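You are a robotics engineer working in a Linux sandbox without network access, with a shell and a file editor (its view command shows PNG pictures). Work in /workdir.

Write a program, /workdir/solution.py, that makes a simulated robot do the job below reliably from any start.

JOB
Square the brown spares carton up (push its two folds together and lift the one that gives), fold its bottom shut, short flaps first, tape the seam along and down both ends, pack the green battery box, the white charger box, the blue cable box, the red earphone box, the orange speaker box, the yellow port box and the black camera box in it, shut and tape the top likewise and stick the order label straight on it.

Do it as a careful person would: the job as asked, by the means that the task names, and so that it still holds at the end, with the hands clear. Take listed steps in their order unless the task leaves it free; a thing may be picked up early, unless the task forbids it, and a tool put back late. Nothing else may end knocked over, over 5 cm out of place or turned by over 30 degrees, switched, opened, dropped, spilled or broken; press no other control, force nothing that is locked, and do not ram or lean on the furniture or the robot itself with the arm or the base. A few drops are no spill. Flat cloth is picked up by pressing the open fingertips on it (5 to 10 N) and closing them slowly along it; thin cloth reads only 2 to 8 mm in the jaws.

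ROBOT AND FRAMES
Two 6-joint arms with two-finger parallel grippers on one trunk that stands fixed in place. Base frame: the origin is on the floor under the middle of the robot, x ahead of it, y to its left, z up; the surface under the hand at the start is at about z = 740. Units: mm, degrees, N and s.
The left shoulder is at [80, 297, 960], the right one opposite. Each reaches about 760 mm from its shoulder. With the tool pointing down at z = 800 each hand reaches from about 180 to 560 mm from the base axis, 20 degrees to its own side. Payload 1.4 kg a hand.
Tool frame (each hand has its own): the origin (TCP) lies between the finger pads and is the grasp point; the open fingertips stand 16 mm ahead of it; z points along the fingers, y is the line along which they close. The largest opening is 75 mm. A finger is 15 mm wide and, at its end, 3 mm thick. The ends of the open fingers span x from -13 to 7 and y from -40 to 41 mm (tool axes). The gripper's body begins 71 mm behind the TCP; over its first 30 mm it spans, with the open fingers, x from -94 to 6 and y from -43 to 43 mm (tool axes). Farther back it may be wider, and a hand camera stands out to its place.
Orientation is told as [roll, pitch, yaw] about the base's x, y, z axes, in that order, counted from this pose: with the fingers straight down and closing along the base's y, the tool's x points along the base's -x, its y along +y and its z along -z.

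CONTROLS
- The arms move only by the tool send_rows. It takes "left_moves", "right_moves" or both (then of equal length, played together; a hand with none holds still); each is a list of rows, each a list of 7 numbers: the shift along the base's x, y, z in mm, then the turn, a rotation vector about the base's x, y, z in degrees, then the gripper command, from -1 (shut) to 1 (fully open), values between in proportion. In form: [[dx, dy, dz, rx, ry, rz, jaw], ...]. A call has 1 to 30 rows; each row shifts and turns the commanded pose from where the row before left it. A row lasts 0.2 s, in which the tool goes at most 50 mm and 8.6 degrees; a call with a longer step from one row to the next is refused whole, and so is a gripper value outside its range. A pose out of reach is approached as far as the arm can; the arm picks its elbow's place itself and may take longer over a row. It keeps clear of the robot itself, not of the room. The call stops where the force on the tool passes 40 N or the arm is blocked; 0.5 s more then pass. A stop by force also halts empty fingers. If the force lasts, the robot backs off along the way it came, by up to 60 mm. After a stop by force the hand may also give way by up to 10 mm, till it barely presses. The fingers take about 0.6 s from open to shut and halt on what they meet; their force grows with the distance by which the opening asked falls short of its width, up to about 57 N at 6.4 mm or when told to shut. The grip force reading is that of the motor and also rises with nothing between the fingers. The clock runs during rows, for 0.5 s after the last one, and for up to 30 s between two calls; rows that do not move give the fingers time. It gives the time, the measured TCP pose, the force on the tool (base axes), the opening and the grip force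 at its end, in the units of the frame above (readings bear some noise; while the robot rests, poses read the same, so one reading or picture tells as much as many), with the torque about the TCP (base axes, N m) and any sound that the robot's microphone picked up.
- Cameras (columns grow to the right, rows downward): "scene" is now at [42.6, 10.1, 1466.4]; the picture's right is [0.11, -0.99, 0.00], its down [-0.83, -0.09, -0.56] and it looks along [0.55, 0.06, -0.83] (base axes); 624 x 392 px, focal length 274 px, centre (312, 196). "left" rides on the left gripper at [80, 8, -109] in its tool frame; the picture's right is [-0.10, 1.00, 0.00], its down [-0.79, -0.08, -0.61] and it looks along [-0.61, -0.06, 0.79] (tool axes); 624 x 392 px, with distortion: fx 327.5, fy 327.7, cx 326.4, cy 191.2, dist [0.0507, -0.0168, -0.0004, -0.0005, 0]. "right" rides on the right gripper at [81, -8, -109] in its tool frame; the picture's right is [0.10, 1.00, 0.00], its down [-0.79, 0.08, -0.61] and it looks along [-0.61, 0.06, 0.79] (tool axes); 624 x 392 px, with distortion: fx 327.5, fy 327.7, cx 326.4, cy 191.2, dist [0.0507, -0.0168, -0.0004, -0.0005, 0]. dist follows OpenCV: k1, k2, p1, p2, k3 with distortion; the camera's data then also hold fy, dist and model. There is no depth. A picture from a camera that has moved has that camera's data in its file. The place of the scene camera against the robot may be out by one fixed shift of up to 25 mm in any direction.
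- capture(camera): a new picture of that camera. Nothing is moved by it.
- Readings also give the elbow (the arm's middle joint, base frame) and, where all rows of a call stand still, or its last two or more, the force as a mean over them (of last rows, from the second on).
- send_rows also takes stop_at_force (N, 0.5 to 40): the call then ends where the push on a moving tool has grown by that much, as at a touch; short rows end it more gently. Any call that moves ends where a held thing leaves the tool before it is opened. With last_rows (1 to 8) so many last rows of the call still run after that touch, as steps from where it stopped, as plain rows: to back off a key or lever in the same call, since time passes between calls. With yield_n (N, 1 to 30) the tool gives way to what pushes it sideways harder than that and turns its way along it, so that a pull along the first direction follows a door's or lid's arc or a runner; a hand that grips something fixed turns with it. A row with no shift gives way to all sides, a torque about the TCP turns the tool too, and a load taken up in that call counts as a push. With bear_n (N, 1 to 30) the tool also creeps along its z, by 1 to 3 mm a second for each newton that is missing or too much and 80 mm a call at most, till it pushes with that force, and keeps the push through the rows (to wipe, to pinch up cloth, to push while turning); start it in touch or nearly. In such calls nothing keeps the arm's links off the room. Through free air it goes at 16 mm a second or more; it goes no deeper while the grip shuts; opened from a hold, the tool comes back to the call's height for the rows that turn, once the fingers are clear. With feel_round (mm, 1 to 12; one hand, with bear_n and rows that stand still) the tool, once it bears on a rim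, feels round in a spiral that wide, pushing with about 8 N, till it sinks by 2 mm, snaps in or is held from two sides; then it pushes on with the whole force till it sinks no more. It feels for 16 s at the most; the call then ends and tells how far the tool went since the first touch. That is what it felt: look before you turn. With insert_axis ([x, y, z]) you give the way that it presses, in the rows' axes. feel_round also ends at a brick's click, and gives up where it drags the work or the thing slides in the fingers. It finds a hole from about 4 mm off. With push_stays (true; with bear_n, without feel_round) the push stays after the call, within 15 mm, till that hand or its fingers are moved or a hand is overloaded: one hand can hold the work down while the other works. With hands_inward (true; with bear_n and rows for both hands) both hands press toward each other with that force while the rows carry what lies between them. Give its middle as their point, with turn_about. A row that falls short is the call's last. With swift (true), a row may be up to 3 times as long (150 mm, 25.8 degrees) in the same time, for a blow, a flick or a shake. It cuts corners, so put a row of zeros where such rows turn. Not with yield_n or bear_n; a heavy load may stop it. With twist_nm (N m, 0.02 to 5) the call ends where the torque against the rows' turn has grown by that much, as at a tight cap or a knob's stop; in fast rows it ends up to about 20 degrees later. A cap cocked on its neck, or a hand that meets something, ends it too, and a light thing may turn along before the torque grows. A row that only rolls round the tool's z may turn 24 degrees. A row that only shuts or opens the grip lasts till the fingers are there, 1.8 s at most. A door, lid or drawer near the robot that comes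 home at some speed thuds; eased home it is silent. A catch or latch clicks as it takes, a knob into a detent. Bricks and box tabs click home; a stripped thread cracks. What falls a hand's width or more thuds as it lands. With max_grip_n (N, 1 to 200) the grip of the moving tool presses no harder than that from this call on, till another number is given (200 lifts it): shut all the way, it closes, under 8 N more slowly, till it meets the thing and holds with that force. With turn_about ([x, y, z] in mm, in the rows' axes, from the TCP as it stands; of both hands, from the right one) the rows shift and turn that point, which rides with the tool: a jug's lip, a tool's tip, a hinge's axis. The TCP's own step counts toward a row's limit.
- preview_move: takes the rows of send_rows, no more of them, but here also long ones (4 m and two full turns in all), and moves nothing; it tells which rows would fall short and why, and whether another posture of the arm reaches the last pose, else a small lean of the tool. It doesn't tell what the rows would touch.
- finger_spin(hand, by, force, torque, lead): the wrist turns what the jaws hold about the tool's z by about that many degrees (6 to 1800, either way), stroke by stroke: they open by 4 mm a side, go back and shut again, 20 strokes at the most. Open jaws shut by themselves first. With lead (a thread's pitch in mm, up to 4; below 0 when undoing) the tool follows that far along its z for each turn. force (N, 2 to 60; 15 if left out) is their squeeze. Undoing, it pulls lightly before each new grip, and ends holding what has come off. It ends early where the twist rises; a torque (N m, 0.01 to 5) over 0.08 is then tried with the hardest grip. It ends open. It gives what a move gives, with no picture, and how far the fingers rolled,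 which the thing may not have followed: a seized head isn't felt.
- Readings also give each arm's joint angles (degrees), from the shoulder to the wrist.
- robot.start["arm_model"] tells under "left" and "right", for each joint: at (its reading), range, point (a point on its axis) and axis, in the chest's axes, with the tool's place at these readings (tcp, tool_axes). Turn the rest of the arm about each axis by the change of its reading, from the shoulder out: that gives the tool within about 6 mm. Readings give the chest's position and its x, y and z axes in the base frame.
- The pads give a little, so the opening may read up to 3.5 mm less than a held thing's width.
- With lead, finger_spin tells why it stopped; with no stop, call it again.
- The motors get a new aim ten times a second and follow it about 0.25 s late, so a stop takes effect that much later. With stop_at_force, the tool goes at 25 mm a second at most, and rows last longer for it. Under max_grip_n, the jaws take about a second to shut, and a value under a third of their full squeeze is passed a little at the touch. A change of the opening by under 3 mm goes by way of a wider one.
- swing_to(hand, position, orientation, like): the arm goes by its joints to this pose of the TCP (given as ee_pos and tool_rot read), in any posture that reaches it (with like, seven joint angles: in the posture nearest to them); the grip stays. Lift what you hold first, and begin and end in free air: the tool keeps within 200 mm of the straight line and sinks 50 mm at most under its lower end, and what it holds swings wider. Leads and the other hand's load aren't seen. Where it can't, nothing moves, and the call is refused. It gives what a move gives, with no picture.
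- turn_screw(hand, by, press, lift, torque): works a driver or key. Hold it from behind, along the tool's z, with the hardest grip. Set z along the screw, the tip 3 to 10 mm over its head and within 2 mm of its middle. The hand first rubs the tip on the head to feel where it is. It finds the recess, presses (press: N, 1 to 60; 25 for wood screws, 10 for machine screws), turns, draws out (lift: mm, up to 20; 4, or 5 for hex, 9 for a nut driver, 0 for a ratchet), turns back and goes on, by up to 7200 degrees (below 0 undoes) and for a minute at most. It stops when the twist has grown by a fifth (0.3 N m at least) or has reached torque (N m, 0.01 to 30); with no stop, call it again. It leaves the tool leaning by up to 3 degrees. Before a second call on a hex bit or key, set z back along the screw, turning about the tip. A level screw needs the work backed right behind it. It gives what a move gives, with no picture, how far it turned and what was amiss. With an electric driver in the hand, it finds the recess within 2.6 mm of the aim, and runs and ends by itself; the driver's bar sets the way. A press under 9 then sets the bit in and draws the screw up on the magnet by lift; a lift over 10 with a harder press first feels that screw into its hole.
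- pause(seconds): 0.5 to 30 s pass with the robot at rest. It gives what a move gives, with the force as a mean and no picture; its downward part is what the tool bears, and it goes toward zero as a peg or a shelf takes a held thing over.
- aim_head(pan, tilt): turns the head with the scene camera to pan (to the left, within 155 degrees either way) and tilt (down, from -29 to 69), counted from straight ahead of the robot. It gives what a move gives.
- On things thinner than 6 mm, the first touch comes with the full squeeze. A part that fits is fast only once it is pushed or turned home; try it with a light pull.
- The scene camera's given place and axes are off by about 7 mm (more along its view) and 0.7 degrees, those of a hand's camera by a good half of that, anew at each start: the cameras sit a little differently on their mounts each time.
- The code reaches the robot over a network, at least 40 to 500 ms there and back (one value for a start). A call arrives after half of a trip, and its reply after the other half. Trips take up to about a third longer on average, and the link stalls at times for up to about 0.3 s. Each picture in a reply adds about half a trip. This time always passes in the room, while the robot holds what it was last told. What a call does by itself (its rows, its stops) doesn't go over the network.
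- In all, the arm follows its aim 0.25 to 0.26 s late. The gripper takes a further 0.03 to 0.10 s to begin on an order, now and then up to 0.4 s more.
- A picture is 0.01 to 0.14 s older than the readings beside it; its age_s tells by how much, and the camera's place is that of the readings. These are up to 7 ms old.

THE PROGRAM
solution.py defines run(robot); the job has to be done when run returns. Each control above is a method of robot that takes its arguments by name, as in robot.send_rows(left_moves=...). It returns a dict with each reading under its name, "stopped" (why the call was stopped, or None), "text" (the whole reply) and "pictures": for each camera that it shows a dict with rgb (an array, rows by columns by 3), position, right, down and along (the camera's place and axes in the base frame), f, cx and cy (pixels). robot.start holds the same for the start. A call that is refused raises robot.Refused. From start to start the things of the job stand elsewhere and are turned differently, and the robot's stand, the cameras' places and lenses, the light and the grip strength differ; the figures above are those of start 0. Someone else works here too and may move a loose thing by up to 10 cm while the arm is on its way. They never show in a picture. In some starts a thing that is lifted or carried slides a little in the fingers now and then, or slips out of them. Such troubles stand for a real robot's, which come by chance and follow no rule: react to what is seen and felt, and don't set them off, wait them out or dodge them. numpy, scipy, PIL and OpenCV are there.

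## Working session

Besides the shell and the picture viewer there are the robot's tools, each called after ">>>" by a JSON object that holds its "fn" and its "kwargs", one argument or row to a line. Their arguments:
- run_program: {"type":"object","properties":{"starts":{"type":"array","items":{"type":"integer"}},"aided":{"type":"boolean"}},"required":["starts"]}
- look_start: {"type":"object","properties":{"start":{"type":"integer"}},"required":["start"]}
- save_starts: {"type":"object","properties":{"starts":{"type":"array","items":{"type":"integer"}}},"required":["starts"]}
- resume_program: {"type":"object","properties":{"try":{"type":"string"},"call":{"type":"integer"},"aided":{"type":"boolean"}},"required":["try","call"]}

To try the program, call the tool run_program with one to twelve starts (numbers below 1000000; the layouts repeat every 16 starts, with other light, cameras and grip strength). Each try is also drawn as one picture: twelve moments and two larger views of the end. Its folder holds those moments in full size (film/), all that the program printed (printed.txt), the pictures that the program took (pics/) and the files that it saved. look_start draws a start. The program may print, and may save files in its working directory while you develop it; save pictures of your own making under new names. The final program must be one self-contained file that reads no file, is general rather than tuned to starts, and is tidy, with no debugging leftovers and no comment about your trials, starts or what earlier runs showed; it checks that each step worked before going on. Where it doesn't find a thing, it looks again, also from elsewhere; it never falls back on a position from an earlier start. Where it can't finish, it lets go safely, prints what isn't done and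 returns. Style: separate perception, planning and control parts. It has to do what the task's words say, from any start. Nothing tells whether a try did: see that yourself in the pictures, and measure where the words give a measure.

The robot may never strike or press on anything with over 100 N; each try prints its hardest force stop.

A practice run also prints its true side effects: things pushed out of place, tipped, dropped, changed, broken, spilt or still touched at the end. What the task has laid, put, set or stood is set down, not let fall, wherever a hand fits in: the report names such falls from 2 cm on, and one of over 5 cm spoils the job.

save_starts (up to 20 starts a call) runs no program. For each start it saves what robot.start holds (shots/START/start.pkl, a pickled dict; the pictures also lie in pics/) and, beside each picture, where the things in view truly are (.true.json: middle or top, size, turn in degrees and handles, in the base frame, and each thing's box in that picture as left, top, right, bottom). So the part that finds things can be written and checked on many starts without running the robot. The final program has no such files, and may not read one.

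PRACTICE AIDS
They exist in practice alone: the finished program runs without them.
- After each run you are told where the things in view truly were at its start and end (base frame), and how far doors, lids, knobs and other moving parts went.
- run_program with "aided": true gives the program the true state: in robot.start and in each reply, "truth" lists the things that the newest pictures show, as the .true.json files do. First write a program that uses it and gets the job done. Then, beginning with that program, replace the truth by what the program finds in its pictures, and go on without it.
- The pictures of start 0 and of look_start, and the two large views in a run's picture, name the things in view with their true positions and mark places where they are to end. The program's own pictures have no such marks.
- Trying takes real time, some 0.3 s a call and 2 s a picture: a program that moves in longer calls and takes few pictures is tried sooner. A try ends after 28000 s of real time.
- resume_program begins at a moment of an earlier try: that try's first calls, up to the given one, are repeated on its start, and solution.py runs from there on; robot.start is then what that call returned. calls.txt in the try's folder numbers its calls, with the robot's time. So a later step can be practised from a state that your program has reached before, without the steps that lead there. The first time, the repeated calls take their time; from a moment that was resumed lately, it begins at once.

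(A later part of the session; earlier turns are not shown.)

View /workdir/pics/m1.png

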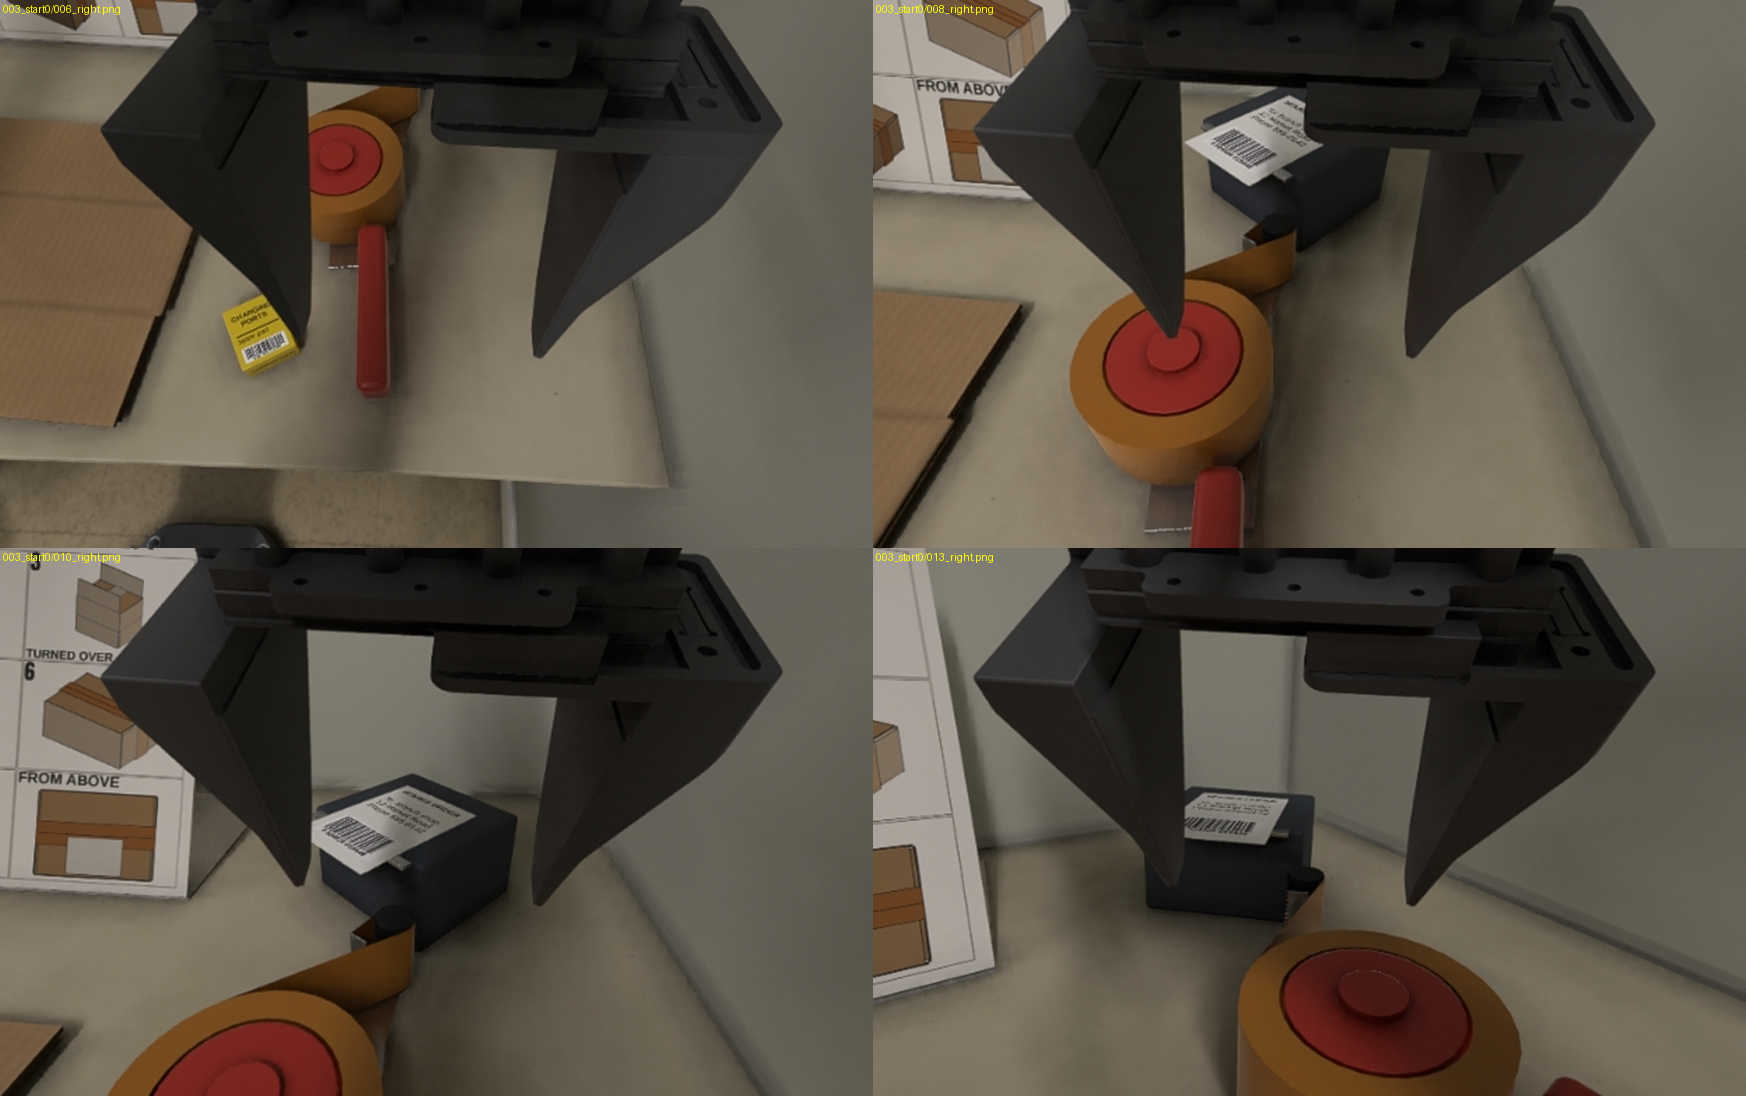

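View /workdir/pics/m2.png

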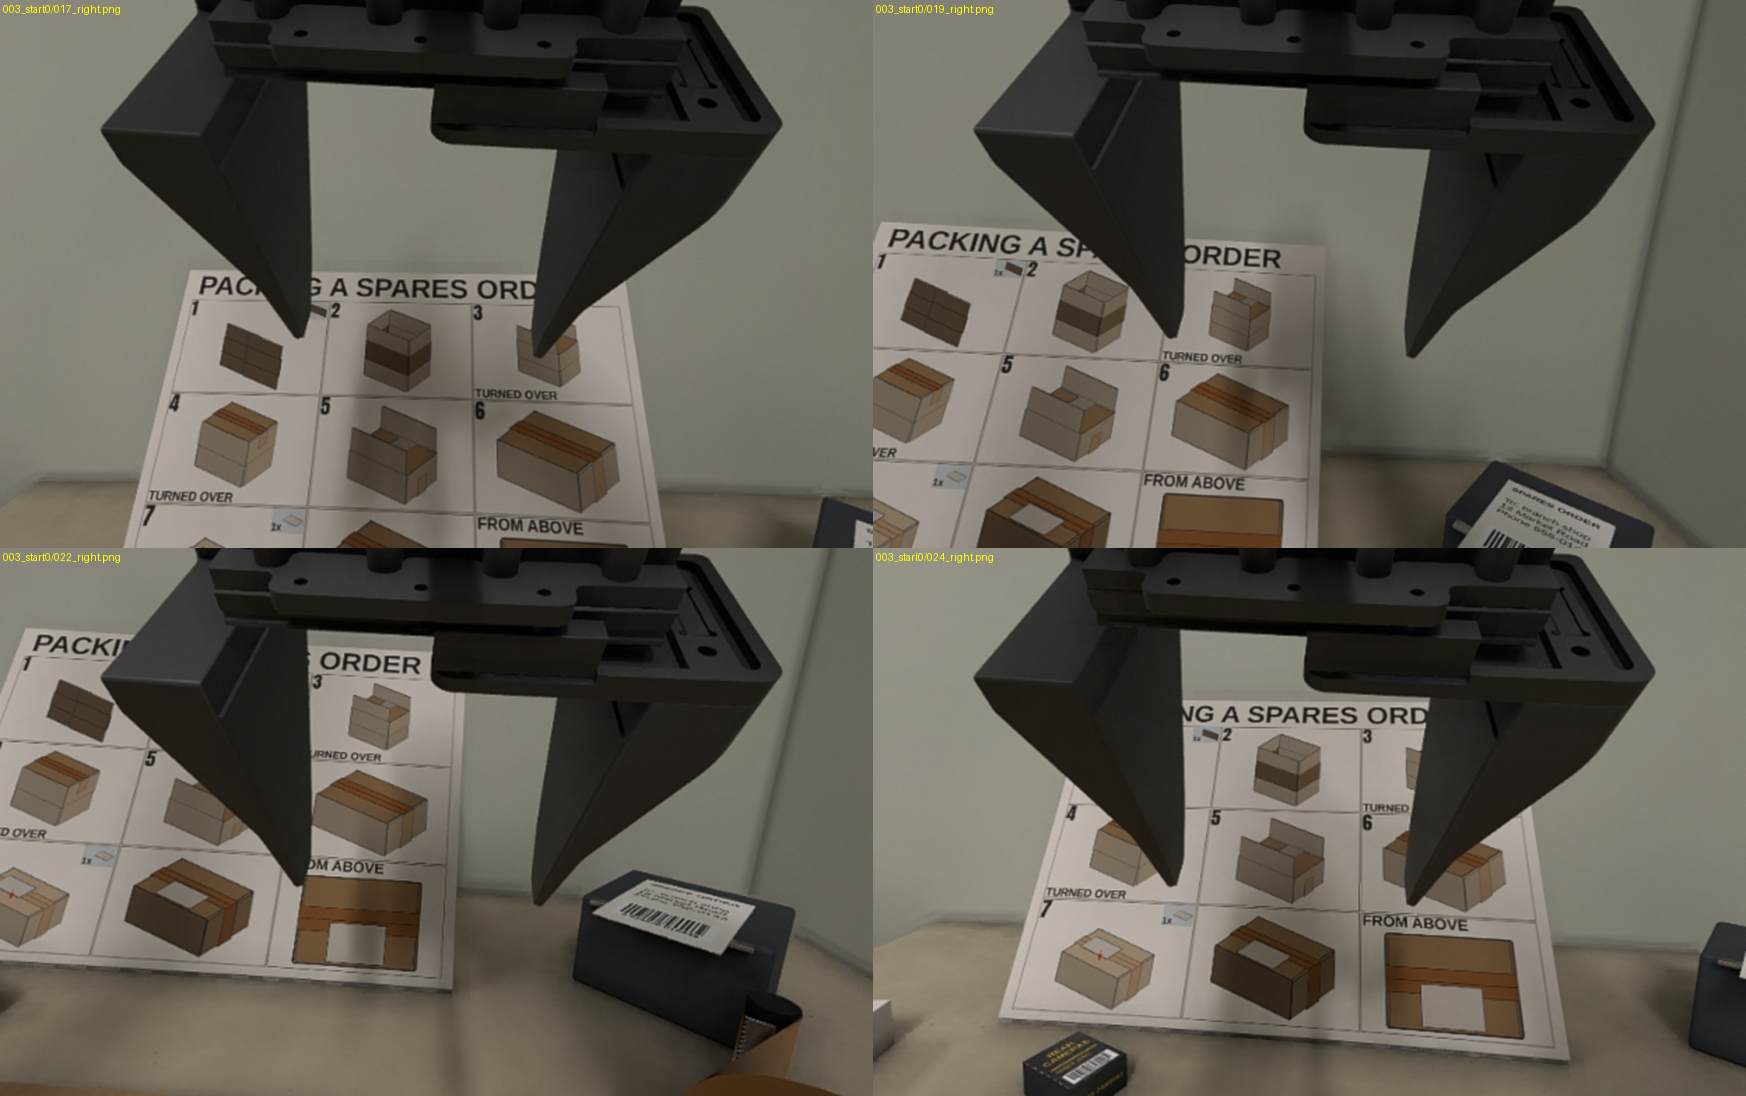

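View /workdir/pics/m3.png

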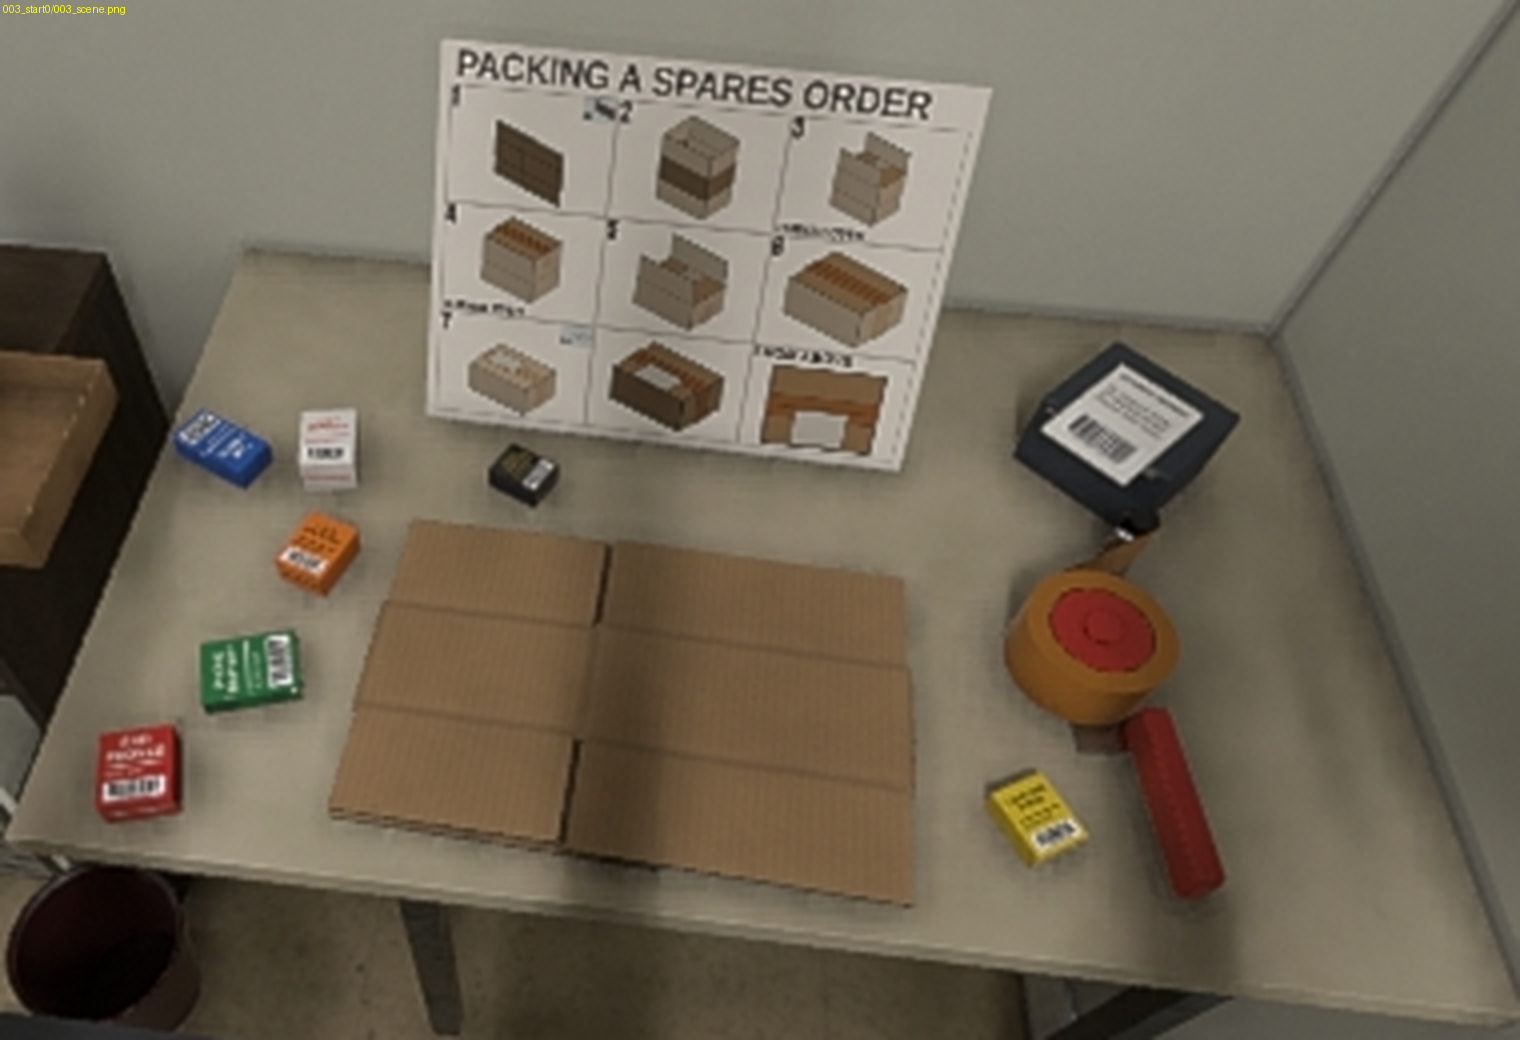

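```bash
cd /workdir; cat > fitkin.py <<'EOF'
import pickle, numpy as np
from scipy.spatial.transform import Rotation as Rot
from scipy.optimize import least_squares
np.set_printoptions(precision=2,suppress=True,linewidth=160)
R0=np.diag([-1.,1.,-1.])
def rpy2R(rpy): return Rot.from_euler('xyz',rpy,degrees=True).as_matrix()@R0
def rx(a): return Rot.from_euler('x',a,degrees=True).as_matrix()
def ry(a): return Rot.from_euler('y',a,degrees=True).as_matrix()
def rz(a): return Rot.from_euler('z',a,degrees=True).as_matrix()
for i in range(0,16,5):
    s=pickle.load(open(f'shots/{i}/start.pkl','rb'))
    for h in ('left','right'):
        m=s['arm_model'][h]
        tgt=[0,0,0,90,90,90,0]
        P=[np.array(p) for p in m['point']]+[np.array(m['tcp'])]; A=[np.array(a) for a in m['axis']]; T=np.array(m['tool_axes']).T
        for j in range(7):
            R=Rot.from_rotvec(A[j]*np.radians(tgt[j]-m['at'][j])).as_matrix()
            for k in range(j+1,8): P[k]=P[j]+R@(P[k]-P[j])
            for k in range(j+1,7): A[k]=R@A[k]
            T=R@T
        print(i,h,np.array(P).round(1).tolist(),np.array(A).round(3).tolist(),T.round(3).tolist(), s['chest position'])
    print({c:(s['pictures'][c]['f'],s['pictures'][c]['cx'],s['pictures'][c]['cy'],s['pictures'][c]['position']) for c in s['pictures']})
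for i in range(16):
    s=pickle.load(open(f'shots/{i}/start.pkl','rb'))
    o=[]
    for h in ('left','right'):
        R=rpy2R(s[h+'_tool_rot']);p=s['pictures'][h]
        o+=[(R.T@(p['position']-s[h+'_ee_pos'])).round(0),R.T@p['along'],p['f']]
    print(i,s['left_ee_pos'],s['left_tool_rot'],s['pictures']['scene']['position'],s['pictures']['scene']['f'],s['head pan, tilt'],*o)
EOF
python3 fitkin.py
```

```text
0 left [[60.0, 300.0, -40.9], [80.0, 299.9, 0.0], [80.0, 299.9, 0.0], [80.0, 299.9, 264.0], [325.0, 300.0, 324.0], [364.5, 300.0, 250.0], [325.0, 300.0, 214.7], [281.1, 300.0, 83.7]] [[0.0, 0.0, -1.0], [-0.0, 1.0, 0.0], [0.0, 0.0, 0.0], [-0.0, 1.0, 0.0], [-0.0, 1.0, -0.0], [1.0, 0.0, 0.0], [-0.0, -0.0, 1.0]] [[-1.0, 0.0, 0.0], [0.0, 1.0, 0.0], [-0.0, 0.0, -1.0]] [-0.1, -0.0, 959.8]
0 right [[60.0, -300.0, -40.9], [80.0, -300.0, 0.0], [80.0, -300.0, 0.0], [80.0, -300.0, 264.0], [325.0, -300.0, 324.0], [364.5, -300.0, 250.0], [325.0, -300.0, 214.7], [281.0, -300.0, 83.7]] [[0.0, 0.0, 1.0], [0.0, 1.0, 0.0], [0.0, 0.0, 0.0], [0.0, 1.0, 0.0], [0.0, 1.0, 0.0], [-1.0, 0.0, 0.0], [-0.0, 0.0, -1.0]] [[-1.0, 0.0, -0.0], [0.0, 1.0, 0.0], [0.0, 0.0, -1.0]] [-0.1, -0.0, 959.8]
{'scene': (273.9, 312.0, 196.0, array([  42.6,   10.1, 1466.4])), 'right': (327.5, 326.4, 191.2, array([ 241.5,  -89.4, 1062.6])), 'left': (327.5, 326.4, 191.2, array([ 226.2,  259.5, 1085.2]))}
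5 left [[60.0, 300.0, -40.9], [80.0, 299.9, 0.0], [80.0, 299.9, 0.0], [80.0, 300.0, 264.0], [325.0, 300.0, 324.0], [364.5, 300.1, 250.0], [325.0, 300.0, 214.7], [281.0, 300.1, 83.7]] [[0.0, 0.0, -1.0], [-0.0, 1.0, 0.0], [0.0, 0.0, 0.0], [-0.0, 1.0, 0.0], [-0.0, 1.0, 0.0], [1.0, 0.0, -0.0], [0.0, -0.0, 1.0]] [[-1.0, -0.0, -0.0], [-0.0, 1.0, 0.0], [0.0, -0.0, -1.0]] [-0.1, -0.0, 960.0]
5 right [[60.0, -300.0, -40.9], [80.0, -300.0, 0.0], [80.0, -300.0, 0.0], [80.0, -300.0, 264.0], [325.0, -300.0, 324.0], [364.5, -300.0, 250.0], [325.0, -300.0, 214.7], [281.0, -300.0, 83.6]] [[0.0, 0.0, 1.0], [0.0, 1.0, 0.0], [0.0, 0.0, 0.0], [0.0, 1.0, 0.0], [0.0, 1.0, 0.0], [-1.0, 0.0, 0.0], [-0.0, -0.0, -1.0]] [[-1.0, 0.0, -0.0], [0.0, 1.0, -0.0], [0.0, -0.0, -1.0]] [-0.1, -0.0, 960.0]
{'scene': (272.4, 312.0, 196.0, array([  33.2,   10.3, 1458. ])), 'right': (327.5, 326.4, 191.2, array([ 240.8,  -93.6, 1062.8])), 'left': (327.5, 326.4, 191.2, array([ 287.3,  215.4, 1062.4]))}
10 left [[60.0, 300.0, -40.9], [80.0, 300.0, 0.0], [80.0, 300.0, 0.0], [80.0, 300.0, 264.0], [325.0, 300.0, 324.0], [364.5, 300.0, 250.0], [325.0, 300.0, 214.7], [280.9, 300.0, 83.7]] [[0.0, 0.0, -1.0], [-0.0, 1.0, 0.0], [0.0, 0.0, 0.0], [-0.0, 1.0, -0.0], [-0.0, 1.0, -0.0], [1.0, 0.0, -0.0], [0.0, -0.0, 1.0]] [[-1.0, -0.0, -0.0], [-0.0, 1.0, 0.0], [0.0, 0.0, -1.0]] [-0.2, 0.2, 960.0]
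10 right [[60.0, -300.0, -40.9], [80.0, -300.0, 0.0], [80.0, -300.0, 0.0], [80.0, -300.0, 263.9], [325.0, -300.0, 324.0], [364.6, -300.0, 250.0], [324.9, -300.0, 214.7], [281.0, -300.0, 83.7]] [[0.0, 0.0, 1.0], [-0.0, 1.0, 0.0], [0.0, 0.0, 0.0], [-0.0, 1.0, -0.0], [-0.0, 1.0, -0.0], [-1.0, -0.0, -0.0], [0.0, 0.0, -1.0]] [[-1.0, -0.0, 0.0], [-0.0, 1.0, 0.0], [-0.0, -0.0, -1.0]] [-0.2, 0.2, 960.0]
{'scene': (290.7, 312.0, 196.0, array([  37.3,   18.1, 1462.7])), 'right': (327.5, 326.4, 191.2, array([ 189.6,  -40.5, 1062.4])), 'left': (327.5, 326.4, 191.2, array([ 212.4,  274.3, 1114.8]))}
15 left [[60.0, 300.0, -40.9], [80.0, 300.0, -0.0], [80.0, 300.0, -0.0], [80.0, 299.9, 264.0], [325.0, 300.0, 324.0], [364.5, 300.0, 250.0], [325.0, 300.0, 214.7], [281.0, 300.0, 83.7]] [[0.0, 0.0, -1.0], [-0.0, 1.0, 0.0], [0.0, 0.0, 0.0], [-0.0, 1.0, -0.0], [-0.0, 1.0, -0.0], [1.0, 0.0, -0.0], [0.0, -0.0, 1.0]] [[-1.0, 0.0, -0.0], [-0.0, 1.0, 0.0], [0.0, -0.0, -1.0]] [-0.1, 0.1, 959.9]
15 right [[60.0, -300.0, -40.9], [80.0, -300.0, 0.0], [80.0, -300.0, 0.0], [80.0, -300.0, 264.0], [325.0, -300.0, 324.0], [364.5, -300.0, 250.0], [325.0, -300.0, 214.7], [281.0, -300.0, 83.7]] [[0.0, 0.0, 1.0], [0.0, 1.0, 0.0], [0.0, 0.0, 0.0], [0.0, 1.0, 0.0], [0.0, 1.0, 0.0], [-1.0, 0.0, 0.0], [-0.0, 0.0, -1.0]] [[-1.0, 0.0, -0.0], [0.0, 1.0, 0.0], [0.0, 0.0, -1.0]] [-0.1, 0.1, 959.9]
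{'scene': (255.8, 312.0, 196.0, array([  46.4,  -17.6, 1471.6])), 'right': (327.5, 326.4, 191.2, array([ 185.2,  -72.4, 1086.1])), 'left': (327.5, 326.4, 191.2, array([ 160.6,  494.3, 1129.6]))}
0 [307.1, 251.9, 975.6] [0.7, -0.3, -0.4] [  42.6   10.1 1466.4] 273.9 [6.5, 56.3] [  80.    8. -110.] [-0.61 -0.06  0.79] 327.5 [  80.   -8. -109.] [-0.61  0.06  0.79] 327.5
1 [342.6, 197.5, 953.1] [-0.3, -0.1, -0.5] [  41.2   -3.1 1464.6] 294.9 [-2.1, 57.5] [  81.    8. -110.] [-0.61 -0.06  0.79] 327.5 [  79.   -8. -109.] [-0.61  0.06  0.79] 327.5
2 [260.6, 583.7, 953.1] [0.8, -0.2, 0.7] [  33.6    9.5 1458.2] 240.6 [6.8, 61.8] [  80.    8. -110.] [-0.61 -0.06  0.79] 327.5 [  80.   -9. -109.] [-0.61  0.06  0.79] 327.5
3 [341.0, 498.2, 953.8] [1.3, -0.3, 0.9] [  25.6  -27.4 1455.4] 271.0 [-20.9, 63.9] [  80.    8. -110.] [-0.61 -0.06  0.79] 327.5 [  80.   -7. -109.] [-0.61  0.06  0.79] 327.5
4 [286.4, 170.8, 1020.8] [-0.6, 0.4, -0.4] [  34.7    5.  1458.9] 281.8 [3.5, 61.4] [  80.    8. -110.] [-0.61 -0.06  0.79] 327.5 [  80.   -7. -109.] [-0.61  0.06  0.79] 327.5
5 [367.5, 208.2, 953.1] [0.4, -0.3, -0.5] [  33.2   10.3 1458. ] 272.4 [7.4, 62.0] [  80.    7. -110.] [-0.61 -0.06  0.79] 327.5 [  80.   -7. -109.] [-0.61  0.06  0.79] 327.5
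6 [323.8, 299.4, 1010.5] [-0.9, -0.3, -0.4] [  30.8   17.2 1457. ] 282.4 [12.6, 62.7] [  80.    7. -110.] [-0.61 -0.06  0.79] 327.5 [  81.   -8. -109.] [-0.61  0.06  0.79] 327.5
7 [277.3, 443.3, 979.7] [-0.1, 1.0, 0.7] [  48.5  -12.5 1473.1] 254.3 [-7.5, 52.1] [  80.    8. -110.] [-0.61 -0.06  0.79] 327.5 [  80.   -7. -109.] [-0.61  0.06  0.79] 327.5
8 [297.2, 260.5, 982.6] [-0.2, -0.1, -0.3] [  36.     3.4 1459.8] 290.0 [2.3, 60.7] [  80.    8. -110.] [-0.61 -0.06  0.79] 327.5 [  80.   -8. -109.] [-0.61  0.06  0.79] 327.5
9 [331.8, 514.8, 954.5] [0.8, -0.6, 0.7] [  47.1  -21.7 1473.4] 259.1 [-13.1, 52.0] [  80.    8. -110.] [-0.61 -0.06  0.79] 327.5 [  80.   -9. -109.] [-0.61  0.06  0.79] 327.5
10 [292.6, 265.4, 1005.1] [-0.6, -0.1, -0.3] [  37.3   18.1 1462.7] 290.7 [12.2, 58.8] [  80.    7. -110.] [-0.61 -0.06  0.79] 327.5 [  80.   -7. -110.] [-0.61  0.06  0.79] 327.5
11 [297.8, 261.2, 1017.8] [-0.1, -0.3, -0.3] [  35.4    8.5 1459.7] 277.4 [6.0, 60.8] [  80.    8. -110.] [-0.61 -0.06  0.79] 327.5 [  80.   -8. -110.] [-0.61  0.06  0.79] 327.5
12 [356.3, 172.2, 953.8] [0.5, -0.3, -0.6] [  35.8    0.  1459.6] 288.2 [0.0, 60.9] [  79.    9. -110.] [-0.61 -0.06  0.79] 327.5 [  81.   -8. -109.] [-0.61  0.06  0.79] 327.5
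13 [295.5, 155.6, 1019.5] [-0.8, 0.1, -0.4] [  44.8   -6.2 1468.4] 317.1 [-4.0, 55.1] [  80.    8. -110.] [-0.61 -0.06  0.79] 327.5 [  81.   -8. -109.] [-0.61  0.06  0.79] 327.5
14 [343.4, 195.0, 953.6] [-0.1, 0.0, -0.5] [  36.4    5.8 1460.3] 251.4 [4.0, 60.4] [  80.    8. -110.] [-0.61 -0.06  0.79] 327.5 [  80.   -8. -109.] [-0.61  0.06  0.79] 327.5
15 [240.6, 487.6, 1019.6] [0.1, 0.2, 0.8] [  46.4  -17.6 1471.6] 255.8 [-10.8, 53.0] [  80.    8. -110.] [-0.61 -0.06  0.79] 327.5 [  80.   -8. -109.] [-0.61  0.06  0.79] 327.5
```

```bash
cd /workdir; cat > src/kin.py <<'EOF'
import math

import cv2
import numpy as np
from scipy import ndimage, optimize
from scipy.spatial.transform import Rotation

UP = np.array([0.0, 0.0, 1.0])
TOOL_DOWN = np.diag([-1.0, 1.0, -1.0])
HANDS = ("left", "right")


def vec(*values):
    return np.array(values, float)


def unit(v):
    v = np.asarray(v, float)
    return v / np.linalg.norm(v)


def sin(degrees):
    return math.sin(math.radians(degrees))


def cos(degrees):
    return math.cos(math.radians(degrees))


def atan2(y, x):
    return math.degrees(math.atan2(y, x))


def wrap(degrees, period=360.0):
    return (degrees + period / 2) % period - period / 2


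def rot_x(a):
    return np.array([[1, 0, 0], [0, cos(a), -sin(a)], [0, sin(a), cos(a)]])


def rot_y(a):
    return np.array([[cos(a), 0, sin(a)], [0, 1, 0], [-sin(a), 0, cos(a)]])


def rot_z(a):
    return np.array([[cos(a), -sin(a), 0], [sin(a), cos(a), 0], [0, 0, 1]])


def from_rotvec(degrees):
    return cv2.Rodrigues(np.radians(np.asarray(degrees, float)))[0]


def to_rotvec(R):
    return np.degrees(Rotation.from_matrix(R).as_rotvec())


def from_rpy(rpy):
    return rot_z(rpy[2]) @ rot_y(rpy[1]) @ rot_x(rpy[0]) @ TOOL_DOWN


def tool_axes(z, x):
    z = unit(z)
    x = unit(np.asarray(x, float) - z * np.dot(x, z))
    return np.column_stack([x, np.cross(z, x), z])


class Pose:
    """A rigid frame: origin p and axes R."""

    def __init__(self, p=(0, 0, 0), R=None):
        self.p = np.array(p, float)
        self.R = np.eye(3) if R is None else np.array(R, float)

    def __matmul__(self, other):
        return Pose(self.p + self.R @ other.p, self.R @ other.R)

    def __call__(self, points):
        return np.asarray(points, float) @ self.R.T + self.p

    def inv(self):
        return Pose(-self.R.T @ self.p, self.R.T)

    def shifted(self, by):
        return Pose(self.p + by, self.R)

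    def toward(self, other, share):
        turn = to_rotvec(other.R @ self.R.T)
        return Pose(self.p + share * (other.p - self.p), from_rotvec(share * turn) @ self.R)

    def gap(self, other):
        return np.linalg.norm(other.p - self.p), np.linalg.norm(to_rotvec(other.R @ self.R.T))


class Kinematics:
    LOW = vec(-148, -88, 2, -88, 2, -118)
    HIGH = vec(173, 118, 175, 88, 178, 118)
    UPPER, FORE, FORE_BEND, WRIST = 264.0, math.hypot(245, 60), atan2(60, 245), 74.0
    TCP = vec(44.0, 0.0, 166.3)

    def __init__(self, hand):
        self.side = 1.0 if hand == "right" else -1.0
        self.base = vec(60.0, -300.0 * self.side, 960.0)

    def chain(self, q):
        turn = rot_z(self.side * q[0])
        shoulder = self.base + turn @ vec(20, 0, 0)
        elbow = shoulder + turn @ rot_y(q[1]) @ UP * self.UPPER
        wrist = elbow + turn @ rot_y(q[1] + q[2] - self.FORE_BEND) @ UP * self.FORE
        pitched = turn @ rot_y(q[1] + q[2] + q[3] - 180)
        knuckle = wrist - pitched @ UP * self.WRIST
        R = pitched @ rot_x(-self.side * (q[4] - 90)) @ rot_z(-self.side * q[5]) @ TOOL_DOWN
        points = [self.base, shoulder, elbow, wrist, knuckle, knuckle]
        axes = [self.side * UP, turn[:, 1], turn[:, 1], turn[:, 1], -self.side * pitched[:, 0], R[:, 2]]
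        return np.array(points), np.array(axes), Pose(knuckle + R @ self.TCP, R)

    def forward(self, q):
        return self.chain(q)[2]

    def jacobian(self, q):
        points, axes, tool = self.chain(q)
        return np.vstack([np.cross(axes, tool.p - points).T / 1000, axes.T])

    def inverse(self, pose):
        knuckle = pose.p - pose.R @ self.TCP - self.base
        heading = atan2(knuckle[1], knuckle[0])
        M = rot_z(-heading) @ pose.R @ TOOL_DOWN
        pitch = atan2(M[0, 2], M[2, 2])
        swing = -math.degrees(math.asin(np.clip(M[1, 2], -1, 1)))
        roll = atan2(M[1, 0], M[1, 1])
        out = math.hypot(knuckle[0], knuckle[1]) - 20 + self.WRIST * sin(pitch)
        up = knuckle[2] + self.WRIST * cos(pitch)
        bend = (out ** 2 + up ** 2 - self.UPPER ** 2 - self.FORE ** 2) / (2 * self.UPPER * self.FORE)
        if abs(bend) > 1:
            return None
        bend = math.degrees(math.acos(bend))
        shoulder = atan2(out, up) - atan2(self.FORE * sin(bend), self.UPPER + self.FORE * cos(bend))
        elbow = bend + self.FORE_BEND
        return vec(self.side * heading, shoulder, elbow, wrap(pitch + 180 - shoulder - elbow),
                   90 - self.side * swing, -self.side * roll)

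    def margin(self, pose):
        q = self.inverse(pose)
        if q is None:
            return -90.0
        return min((q - self.LOW).min(), (self.HIGH - q).min(), q[2] - self.FORE_BEND - 5)
EOF
cat > src/devlog.py <<'EOF'
import pickle, traceback
np.set_printoptions(precision=1,suppress=True,linewidth=200)
def to_rpy(R): return Rotation.from_matrix(R@TOOL_DOWN).as_euler('xyz',degrees=True)
class Logged:
    def __init__(s,robot):
        s._r=robot; s.start=robot.start; s.Refused=robot.Refused; s.n=0; s.f=open('log.pkl','wb'); s._put('start',{},robot.start); s.truth={}
        s._tr(robot.start)
    def _tr(s,r):
        for t in r.get('truth') or []: s.truth[t['name'].replace('brown spares ','')]=t
    def _put(s,name,kw,r):
        d=dict(r); d['pictures']={c:dict(p,rgb=cv2.imencode('.png',p['rgb'])[1]) for c,p in r.get('pictures',{}).items()}
        pickle.dump((s.n,name,kw,d),s.f); s.f.flush()
    def note(s,**kw):
        pickle.dump((s.n,'note',kw,{}),s.f); s.f.flush()
    def __getattr__(s,name):
        fn=getattr(s._r,name)
        def call(**kw):
            s.n+=1
            r=fn(**kw); s._put(name,kw,r); s._tr(r); return r
        return call
EOF
cat > lib.py <<'EOF'
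import pickle, glob, cv2, numpy as np
np.set_printoptions(precision=1,suppress=True,linewidth=200)
def rundir(k):
    return glob.glob(f'/workdir/runs/{int(k):03d}_*')[0]
def load(k,pics=True):
    out=[]
    with open(rundir(k)+'/log.pkl','rb') as f:
        while True:
            try: e=pickle.load(f)
            except Exception: break
            if pics:
                for p in e[3].get('pictures',{}).values(): p['rgb']=cv2.imdecode(p['rgb'],1)
            out.append(e)
    return out
EOF
cat > src/e2.py <<'EOF'
class Bot:
    def __init__(s,robot):
        s.r=robot; s.last=robot.start; s.kin={h:Kinematics(h) for h in HANDS}
        s.cmd={h:Pose(s.last[h+'_ee_pos'],from_rpy(s.last[h+'_tool_rot'])) for h in HANDS}
        s.jaw={h:1.0 for h in s.cmd}
    def move(s,h,p,R=None,jaw=None,step=40,astep=8,extra=0,**kw):
        a=s.cmd[h]; R=a.R if R is None else R
        if jaw is not None: s.jaw[h]=jaw
        d=np.array(p)-a.p; w=to_rotvec(R@a.R.T)
        n=max(1,math.ceil(np.linalg.norm(d)/step),math.ceil(np.linalg.norm(w)/astep))
        m=min(s.kin[h].margin(a.toward(Pose(p,R),t)) for t in np.linspace(0,1,n+1))
        if m<1: print('skip',p,m); return
        rows=[[*map(float,d/n),*map(float,w/n),s.jaw[h]]]*n+[[0,0,0,0,0,0,s.jaw[h]]]*extra
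        for i in range(0,len(rows),30):
            s.last=s.r.send_rows(**{h+'_moves':rows[i:i+30]},**kw)
        s.cmd[h]=Pose(p,R)
        qc=s.kin[h].inverse(s.cmd[h]); q=np.delete(s.last[h+'_joint angles'],2)
        tau=s.kin[h].jacobian(q).T@np.r_[s.last[h+'_wrist_force'],s.last[h+'_moment']]
        s.r.note(qc=qc,q=q,tau=tau,h=h)
        print(s.r.n,h[0],np.round(p,1),'err',s.last[h+'_ee_pos']-s.cmd[h].p,'dq',q-qc,'tau',np.round(tau,2).tolist(),s.last[h+'_wrist_force'],s.last['stopped'])
        return s.last
def run(robot):
    robot=Logged(robot)
    b=Bot(robot)
    b.move('left',[250,450,1000])
    print(robot.preview_move(right_moves=[[0,0,-10,0,0,0,1],[600,0,0,0,0,0,1]])['text'])
    print(robot.preview_move(right_moves=[[-250,0,-100,0,0,0,1]])['text'])
    rng=np.random.default_rng(0)
    k=0
    while k<14:
        R=from_rpy([rng.uniform(-35,35),rng.uniform(-35,10),rng.uniform(-100,100)])
        look=R@unit([-0.45,0,0.89])
        if look[2]>-0.7: continue
        cam=vec(470,-10,750)-look*rng.uniform(300,400)
        P=Pose(cam-R@vec(80,0,-109),R)
        if P.p[2]<850 or min(b.kin['right'].margin(b.cmd['right'].toward(P,t)) for t in np.linspace(0,1,20))<3: continue
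        b.move('right',P.p,R,extra=2); robot.capture(camera='right'); k+=1
    b.move('right',[400,-300,950],from_rpy([0,-5,0]))
    for x in (400,480,560,620):
        b.move('right',[x,-380,860],from_rpy([0,25,90]),extra=2); robot.capture(camera='right')
    b.move('right',[450,-380,900],from_rpy([0,-5,0]))
    for x in (480,620):
        b.move('right',[x,-380,860],from_rpy([-20,15,-90]),extra=2); robot.capture(camera='right')
    b.move('right',[450,-500,860],from_rpy([0,0,0]),jaw=-1)
    b.move('right',[450,-500,770])
    for z in (762,758,754,750,745,740,740,730,730,720,720,745,770):
        r=b.move('right',[450,-500,z],step=5)
    r=b.move('right',[450,-500,720],step=5,stop_at_force=5);print(r['text'])
    r=b.move('right',[450,-500,720])
    r=b.move('right',[450,-500,800])
EOF
cat src/kin.py src/devlog.py src/e2.py > solution.py
python3 - <<'EOF'
exec(open('/workdir/src/kin.py').read())
import pickle
s=pickle.load(open('/workdir/shots/1/start.pkl','rb'))
for h in HANDS:
    k=Kinematics(h);q=np.delete(s[h+'_joint angles'],2);P=k.forward(q);print(P.p,s[h+'_ee_pos'],k.inverse(P),q)
k=Kinematics('right');q=[4.7, 33.0,91.0, 29.8, 112.6, 35.6];P=k.forward(q);print(P.p,P.gap(Pose([535.0, -301.5, 865.7],from_rpy([-1.5, -34.1, -35.8]))),k.inverse(P))
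for x in (400,480,560,620):
  for rpy in ([0,25,90],[20,15,90],[-20,15,90],[-20,15,-90],[20,15,-90]): print(x,rpy,k.margin(Pose([x,-380,860],from_rpy(rpy))))
EOF
```

```text
[342.47519885 197.46511622 952.79206314] [342.6, 197.5, 953.1] [17.4 15.5 93.1 71.3 89.8 16.9] [17.4 15.5 93.1 71.3 89.8 16.9]
[ 304.86540154 -129.95689055  982.63404642] [305.1, -130.1, 982.4] [30.3 13.9 88.4 77.7 89.4 29.3] [30.3 13.9 88.4 77.7 89.4 29.3]
[ 534.85930004 -301.3570501   865.36863138] (np.float64(0.38734521772967984), np.float64(0.11501423742472805)) [  4.7  33.   91.   29.8 112.6  35.6]
400 [0, 25, 90] 33.589891375173266
400 [20, 15, 90] 12.900319088869281
400 [-20, 15, 90] 23.339605243080825
400 [-20, 15, -90] 3.38268897278067
400 [20, 15, -90] 53.09181955646173
480 [0, 25, 90] 32.154276472269316
480 [20, 15, 90] -4.843575934499825
480 [-20, 15, 90] 23.21266585954848
480 [-20, 15, -90] -90.0
480 [20, 15, -90] 47.02965994570826
560 [0, 25, 90] 14.845970155571763
560 [20, 15, 90] -90.0
560 [-20, 15, 90] 23.131585607612237
560 [-20, 15, -90] -90.0
560 [20, 15, -90] 42.68937961509786
620 [0, 25, 90] -90.0
620 [20, 15, 90] -90.0
620 [-20, 15, 90] 23.08770474527836
620 [-20, 15, -90] -90.0
620 [20, 15, -90] 22.38099180932843
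```

```bash
cd /workdir; python3 - <<'EOF'
s=open('src/e2.py').read()
s=s.replace("b.move('right',[x,-380,860],from_rpy([0,25,90]),extra=2)","b.move('right',[x,-340,860],from_rpy([-15,30,90]),extra=2)").replace("for x in (400,480,560,620):","for x in (400,520,620,660):")
s=s.replace("b.move('right',[x,-380,860],from_rpy([-20,15,-90]),extra=2)","b.move('right',[x,-400,840],from_rpy([20,10,-90]),extra=2)").replace("for x in (480,620):","for x in (450,620):")
open('src/e2.py','w').write(s)
EOF
cat src/kin.py src/devlog.py src/e2.py > solution.py
```

```text
(no output)
```

>>> {"fn": "run_program", "kwargs": {
  "starts": [0],
  "aided": true
}}

```text
start 0: the program ran to its end; ended at 74 s after 61 calls; force stops 0; side effects: none; picture: runs/004_start0/film.png
truly, at the start (base frame, mm): brown spares carton middle [473.0, 75.0, 742.0], turned -93.0 degrees; green battery box middle [448.0, 280.0, 749.0], turned 18.0 degrees; brown spares carton inside top [428.0, 78.0, 828.0], turned -93.0 degrees; white charger box middle [670.0, 267.0, 757.0], turned -80.0 degrees; blue cable box middle [664.0, 361.0, 752.0], turned 154.0 degrees; red earphone box middle [353.0, 334.0, 754.0], turned -74.0 degrees; orange speaker box middle [561.0, 253.0, 753.0], turned -110.0 degrees; yellow port box middle [396.0, -295.0, 750.0], turned -60.0 degrees; black camera box middle [667.0, 99.0, 751.0], turned -27.0 degrees; order label middle [728.0, -385.0, 815.0], turned -133.0 degrees; brown spares carton back bottom flap middle [370.0, -89.0, 752.0], turned to 0.0 degrees (shut 90.0, open 0.0); brown spares carton back wall middle [464.0, -94.0, 752.0], turned to 178.0 degrees (shut 90.0, open 0.0); brown spares carton front bottom flap middle [379.0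, 80.0, 742.0], turned to 0.0 degrees (shut 90.0, open 0.0); brown spares carton left bottom flap middle [385.0, 115.0, 749.0], turned to 0.0 degrees (shut 90.0, open 0.0); brown spares carton back top flap middle [558.0, -99.0, 752.0], turned to 0.0 degrees (shut 90.0, open 0.0); brown spares carton left wall middle [475.0, 111.0, 749.0], turned to 2.0 degrees (shut 90.0, open 0.0)
truly, at the end (base frame, mm): brown spares carton middle [473.0, 75.0, 742.0], turned -93.0 degrees; green battery box middle [448.0, 280.0, 749.0], turned 18.0 degrees; brown spares carton inside top [428.0, 78.0, 828.0], turned -93.0 degrees; white charger box middle [670.0, 267.0, 757.0], turned -80.0 degrees; blue cable box middle [664.0, 361.0, 752.0], turned 154.0 degrees; red earphone box middle [353.0, 334.0, 754.0], turned -74.0 degrees; orange speaker box middle [561.0, 253.0, 753.0], turned -110.0 degrees; yellow port box middle [396.0, -295.0, 750.0], turned -60.0 degrees; black camera box middle [667.0, 99.0, 751.0], turned -27.0 degrees; order label middle [728.0, -385.0, 815.0], turned -133.0 degrees; red tape gun middle [499.0, -358.0, 769.0], turned 5.0 degrees; label feeder middle [747.0, -403.0, 777.0], turned -133.0 degrees; brown spares carton back top flap middle [558.0, -99.0, 752.0], turned to 0.0 degrees (shut 90.0, open 0.0); brown spares carton back wall middle [464.0, -94.0, 752.0], turned to 178.0 degrees (shut 90.0, open 0.0); brown spares carton back bottom flap middle [370.0, -89.0, 752.0], turned to 0.0 degrees (shut 90.0, open 0.0); brown spares carton left bottom flap middle [385.0, 115.0, 749.0], turned to 0.0 degrees (shut 90.0, open 0.0)
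truly, parts that move: brown spares carton back bottom flap turns from 90 (shut) to 0 (open) degrees: 0 at the start, 0 to 0 on the way, 0 at the end; brown spares carton back wall turns from 90 (shut) to 0 (open) degrees: 178 at the start, 178 to 178 on the way, 178 at the end; brown spares carton front bottom flap turns from 90 (shut) to 0 (open) degrees: 0 at the start, 0 to 0 on the way, 0 at the end; brown spares carton left bottom flap turns from 90 (shut) to 0 (open) degrees: 0 at the start, 0 to 0 on the way, 0 at the end; brown spares carton back top flap turns from 90 (shut) to 0 (open) degrees: 0 at the start, 0 to 0 on the way, 0 at the end; brown spares carton left wall turns from 90 (shut) to 0 (open) degrees: 2 at the start, 2 to 2 on the way, 2 at the end; brown spares carton front top flap turns from 90 (shut) to 0 (open) degrees: 0 at the start, 0 to 0 on the way, 0 at the end; brown spares carton right top flap turns from 90 (shut) to 0 (open) degrees: -0 at the start, -0 to -0 on the way, -0 at the end
[55.5 40.4 26.4] dq [  8.8   1.1 -10.4   8.8   2.6   9.1] tau [0.34, -1.2, 0.43, 0.86, -0.39, -0.09] [-3.5, 2.0, 4.7] None
54 r [ 450 -500  730] err [55.5 40.4 26.4] dq [  8.8   1.1 -10.4   8.8   2.6   9.1] tau [0.2, -1.32, 0.49, 0.92, -0.36, -0.17] [-4.3, 1.9, 5.1] None
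55 r [ 450 -500  720] err [55.8 40.3 36. ] dq [  8.8  -0.3 -10.3  10.2   2.6   9.1] tau [0.1, -1.94, 0.99, 1.59, -0.51, -0.22] [-7.4, 2.9, 8.0] None
56 r [ 450 -500  720] err [55.8 40.3 36. ] dq [  8.8  -0.3 -10.3  10.2   2.6   9.1] tau [0.08, -2.75, 0.15, 1.14, -0.63, -0.16] [-6.0, 2.4, 8.9] None
57 r [ 450 -500  745] err [55.9 40.8 12.4] dq [  8.8   3.3 -10.5   6.8   2.6   9.2] tau [0.47, -0.34, 0.65, 0.7, -0.31, -0.11] [-2.6, 1.9, 2.3] None
58 r [ 450 -500  770] err [46.9 46.7 -7.4] dq [  8.9   6.  -10.3   6.9   2.6   9.4] tau [0.07, 1.59, 0.92, 0.07, 0.3, -0.11] [-0.5, 0.3, -3.6] None
59 r [ 450 -500  720] err [57.2 41.2 37.5] dq [  8.9  -0.3 -10.6  10.4   2.7   9.4] tau [-0.26, -0.71, -0.56, -0.21, -0.01, -0.06] [0.3, -0.9, 1.2] stopped in row 10 (right hand): the force on the tool changed by as much as was asked; the commanded pose now lies on the row's line, as far along as the tool got
time_s: 72.4
left_ee_pos: [248.8, 449.7, 1000.0]
left_tool_rot: [1.5, -0.7, 0.1]
left_wrist_force: [-1.1, 0.1, 0.2]
left_moment: [0.04, 0.0, -0.02]
left_gripper_width: 74.8
left_gripper_force: 0.0
left_joint angles: [-32.2, -0.1, 0.0, 100.1, 78.7, 90.9, -32.1]
left_elbow: [76.0, 312.2, 1225.4]
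right_ee_pos: [507.2, -458.8, 757.5]
right_tool_rot: [17.3, 10.6, -90.8]
right_wrist_force: [0.3, -0.9, 1.2]
right_moment: [-0.02, -0.02, 0.09]
right_gripper_width: 0.0
right_gripper_force: 43.8
right_joint angles: [-30.2, 54.0, 0.0, 82.7, 32.8, 72.7, 63.9]
right_elbow: [261.6, -418.0, 1114.2]
right joints allow a turn about the tool's z of: [50.0, -190.0]
the right forearm leant on something, up to 6 N
chest position: [-0.2, 0.1, 959.8]
chest axes: [[1.0, 0.0, 0.0001], [0.0, 1.0, -0.0001], [-0.0001, 0.0001, 1.0]]
head pan, tilt: [6.5, 56.3]
stops so far: 1
stopped in row 10 (right hand): the force on the tool changed by as much as was asked; the commanded pose now lies on the row's line, as far along as the tool got
60 r [ 450 -500  720] err [57.2 41.2 37.5] dq [  8.9  -0.3 -10.6  10.4   2.7   9.4] tau [-0.48, -0.65, -0.64, -0.29, 0.09, 0.02] [0.6, -1.3, 0.9] None
61 r [ 450 -500  800] err [57.  41.3 26.5] dq [  8.9   2.8 -12.3   8.8   2.7   9.5] tau [0.16, 0.1, 0.18, 0.07, 0.04, -0.11] [-0.5, 0.4, -0.2] None
```

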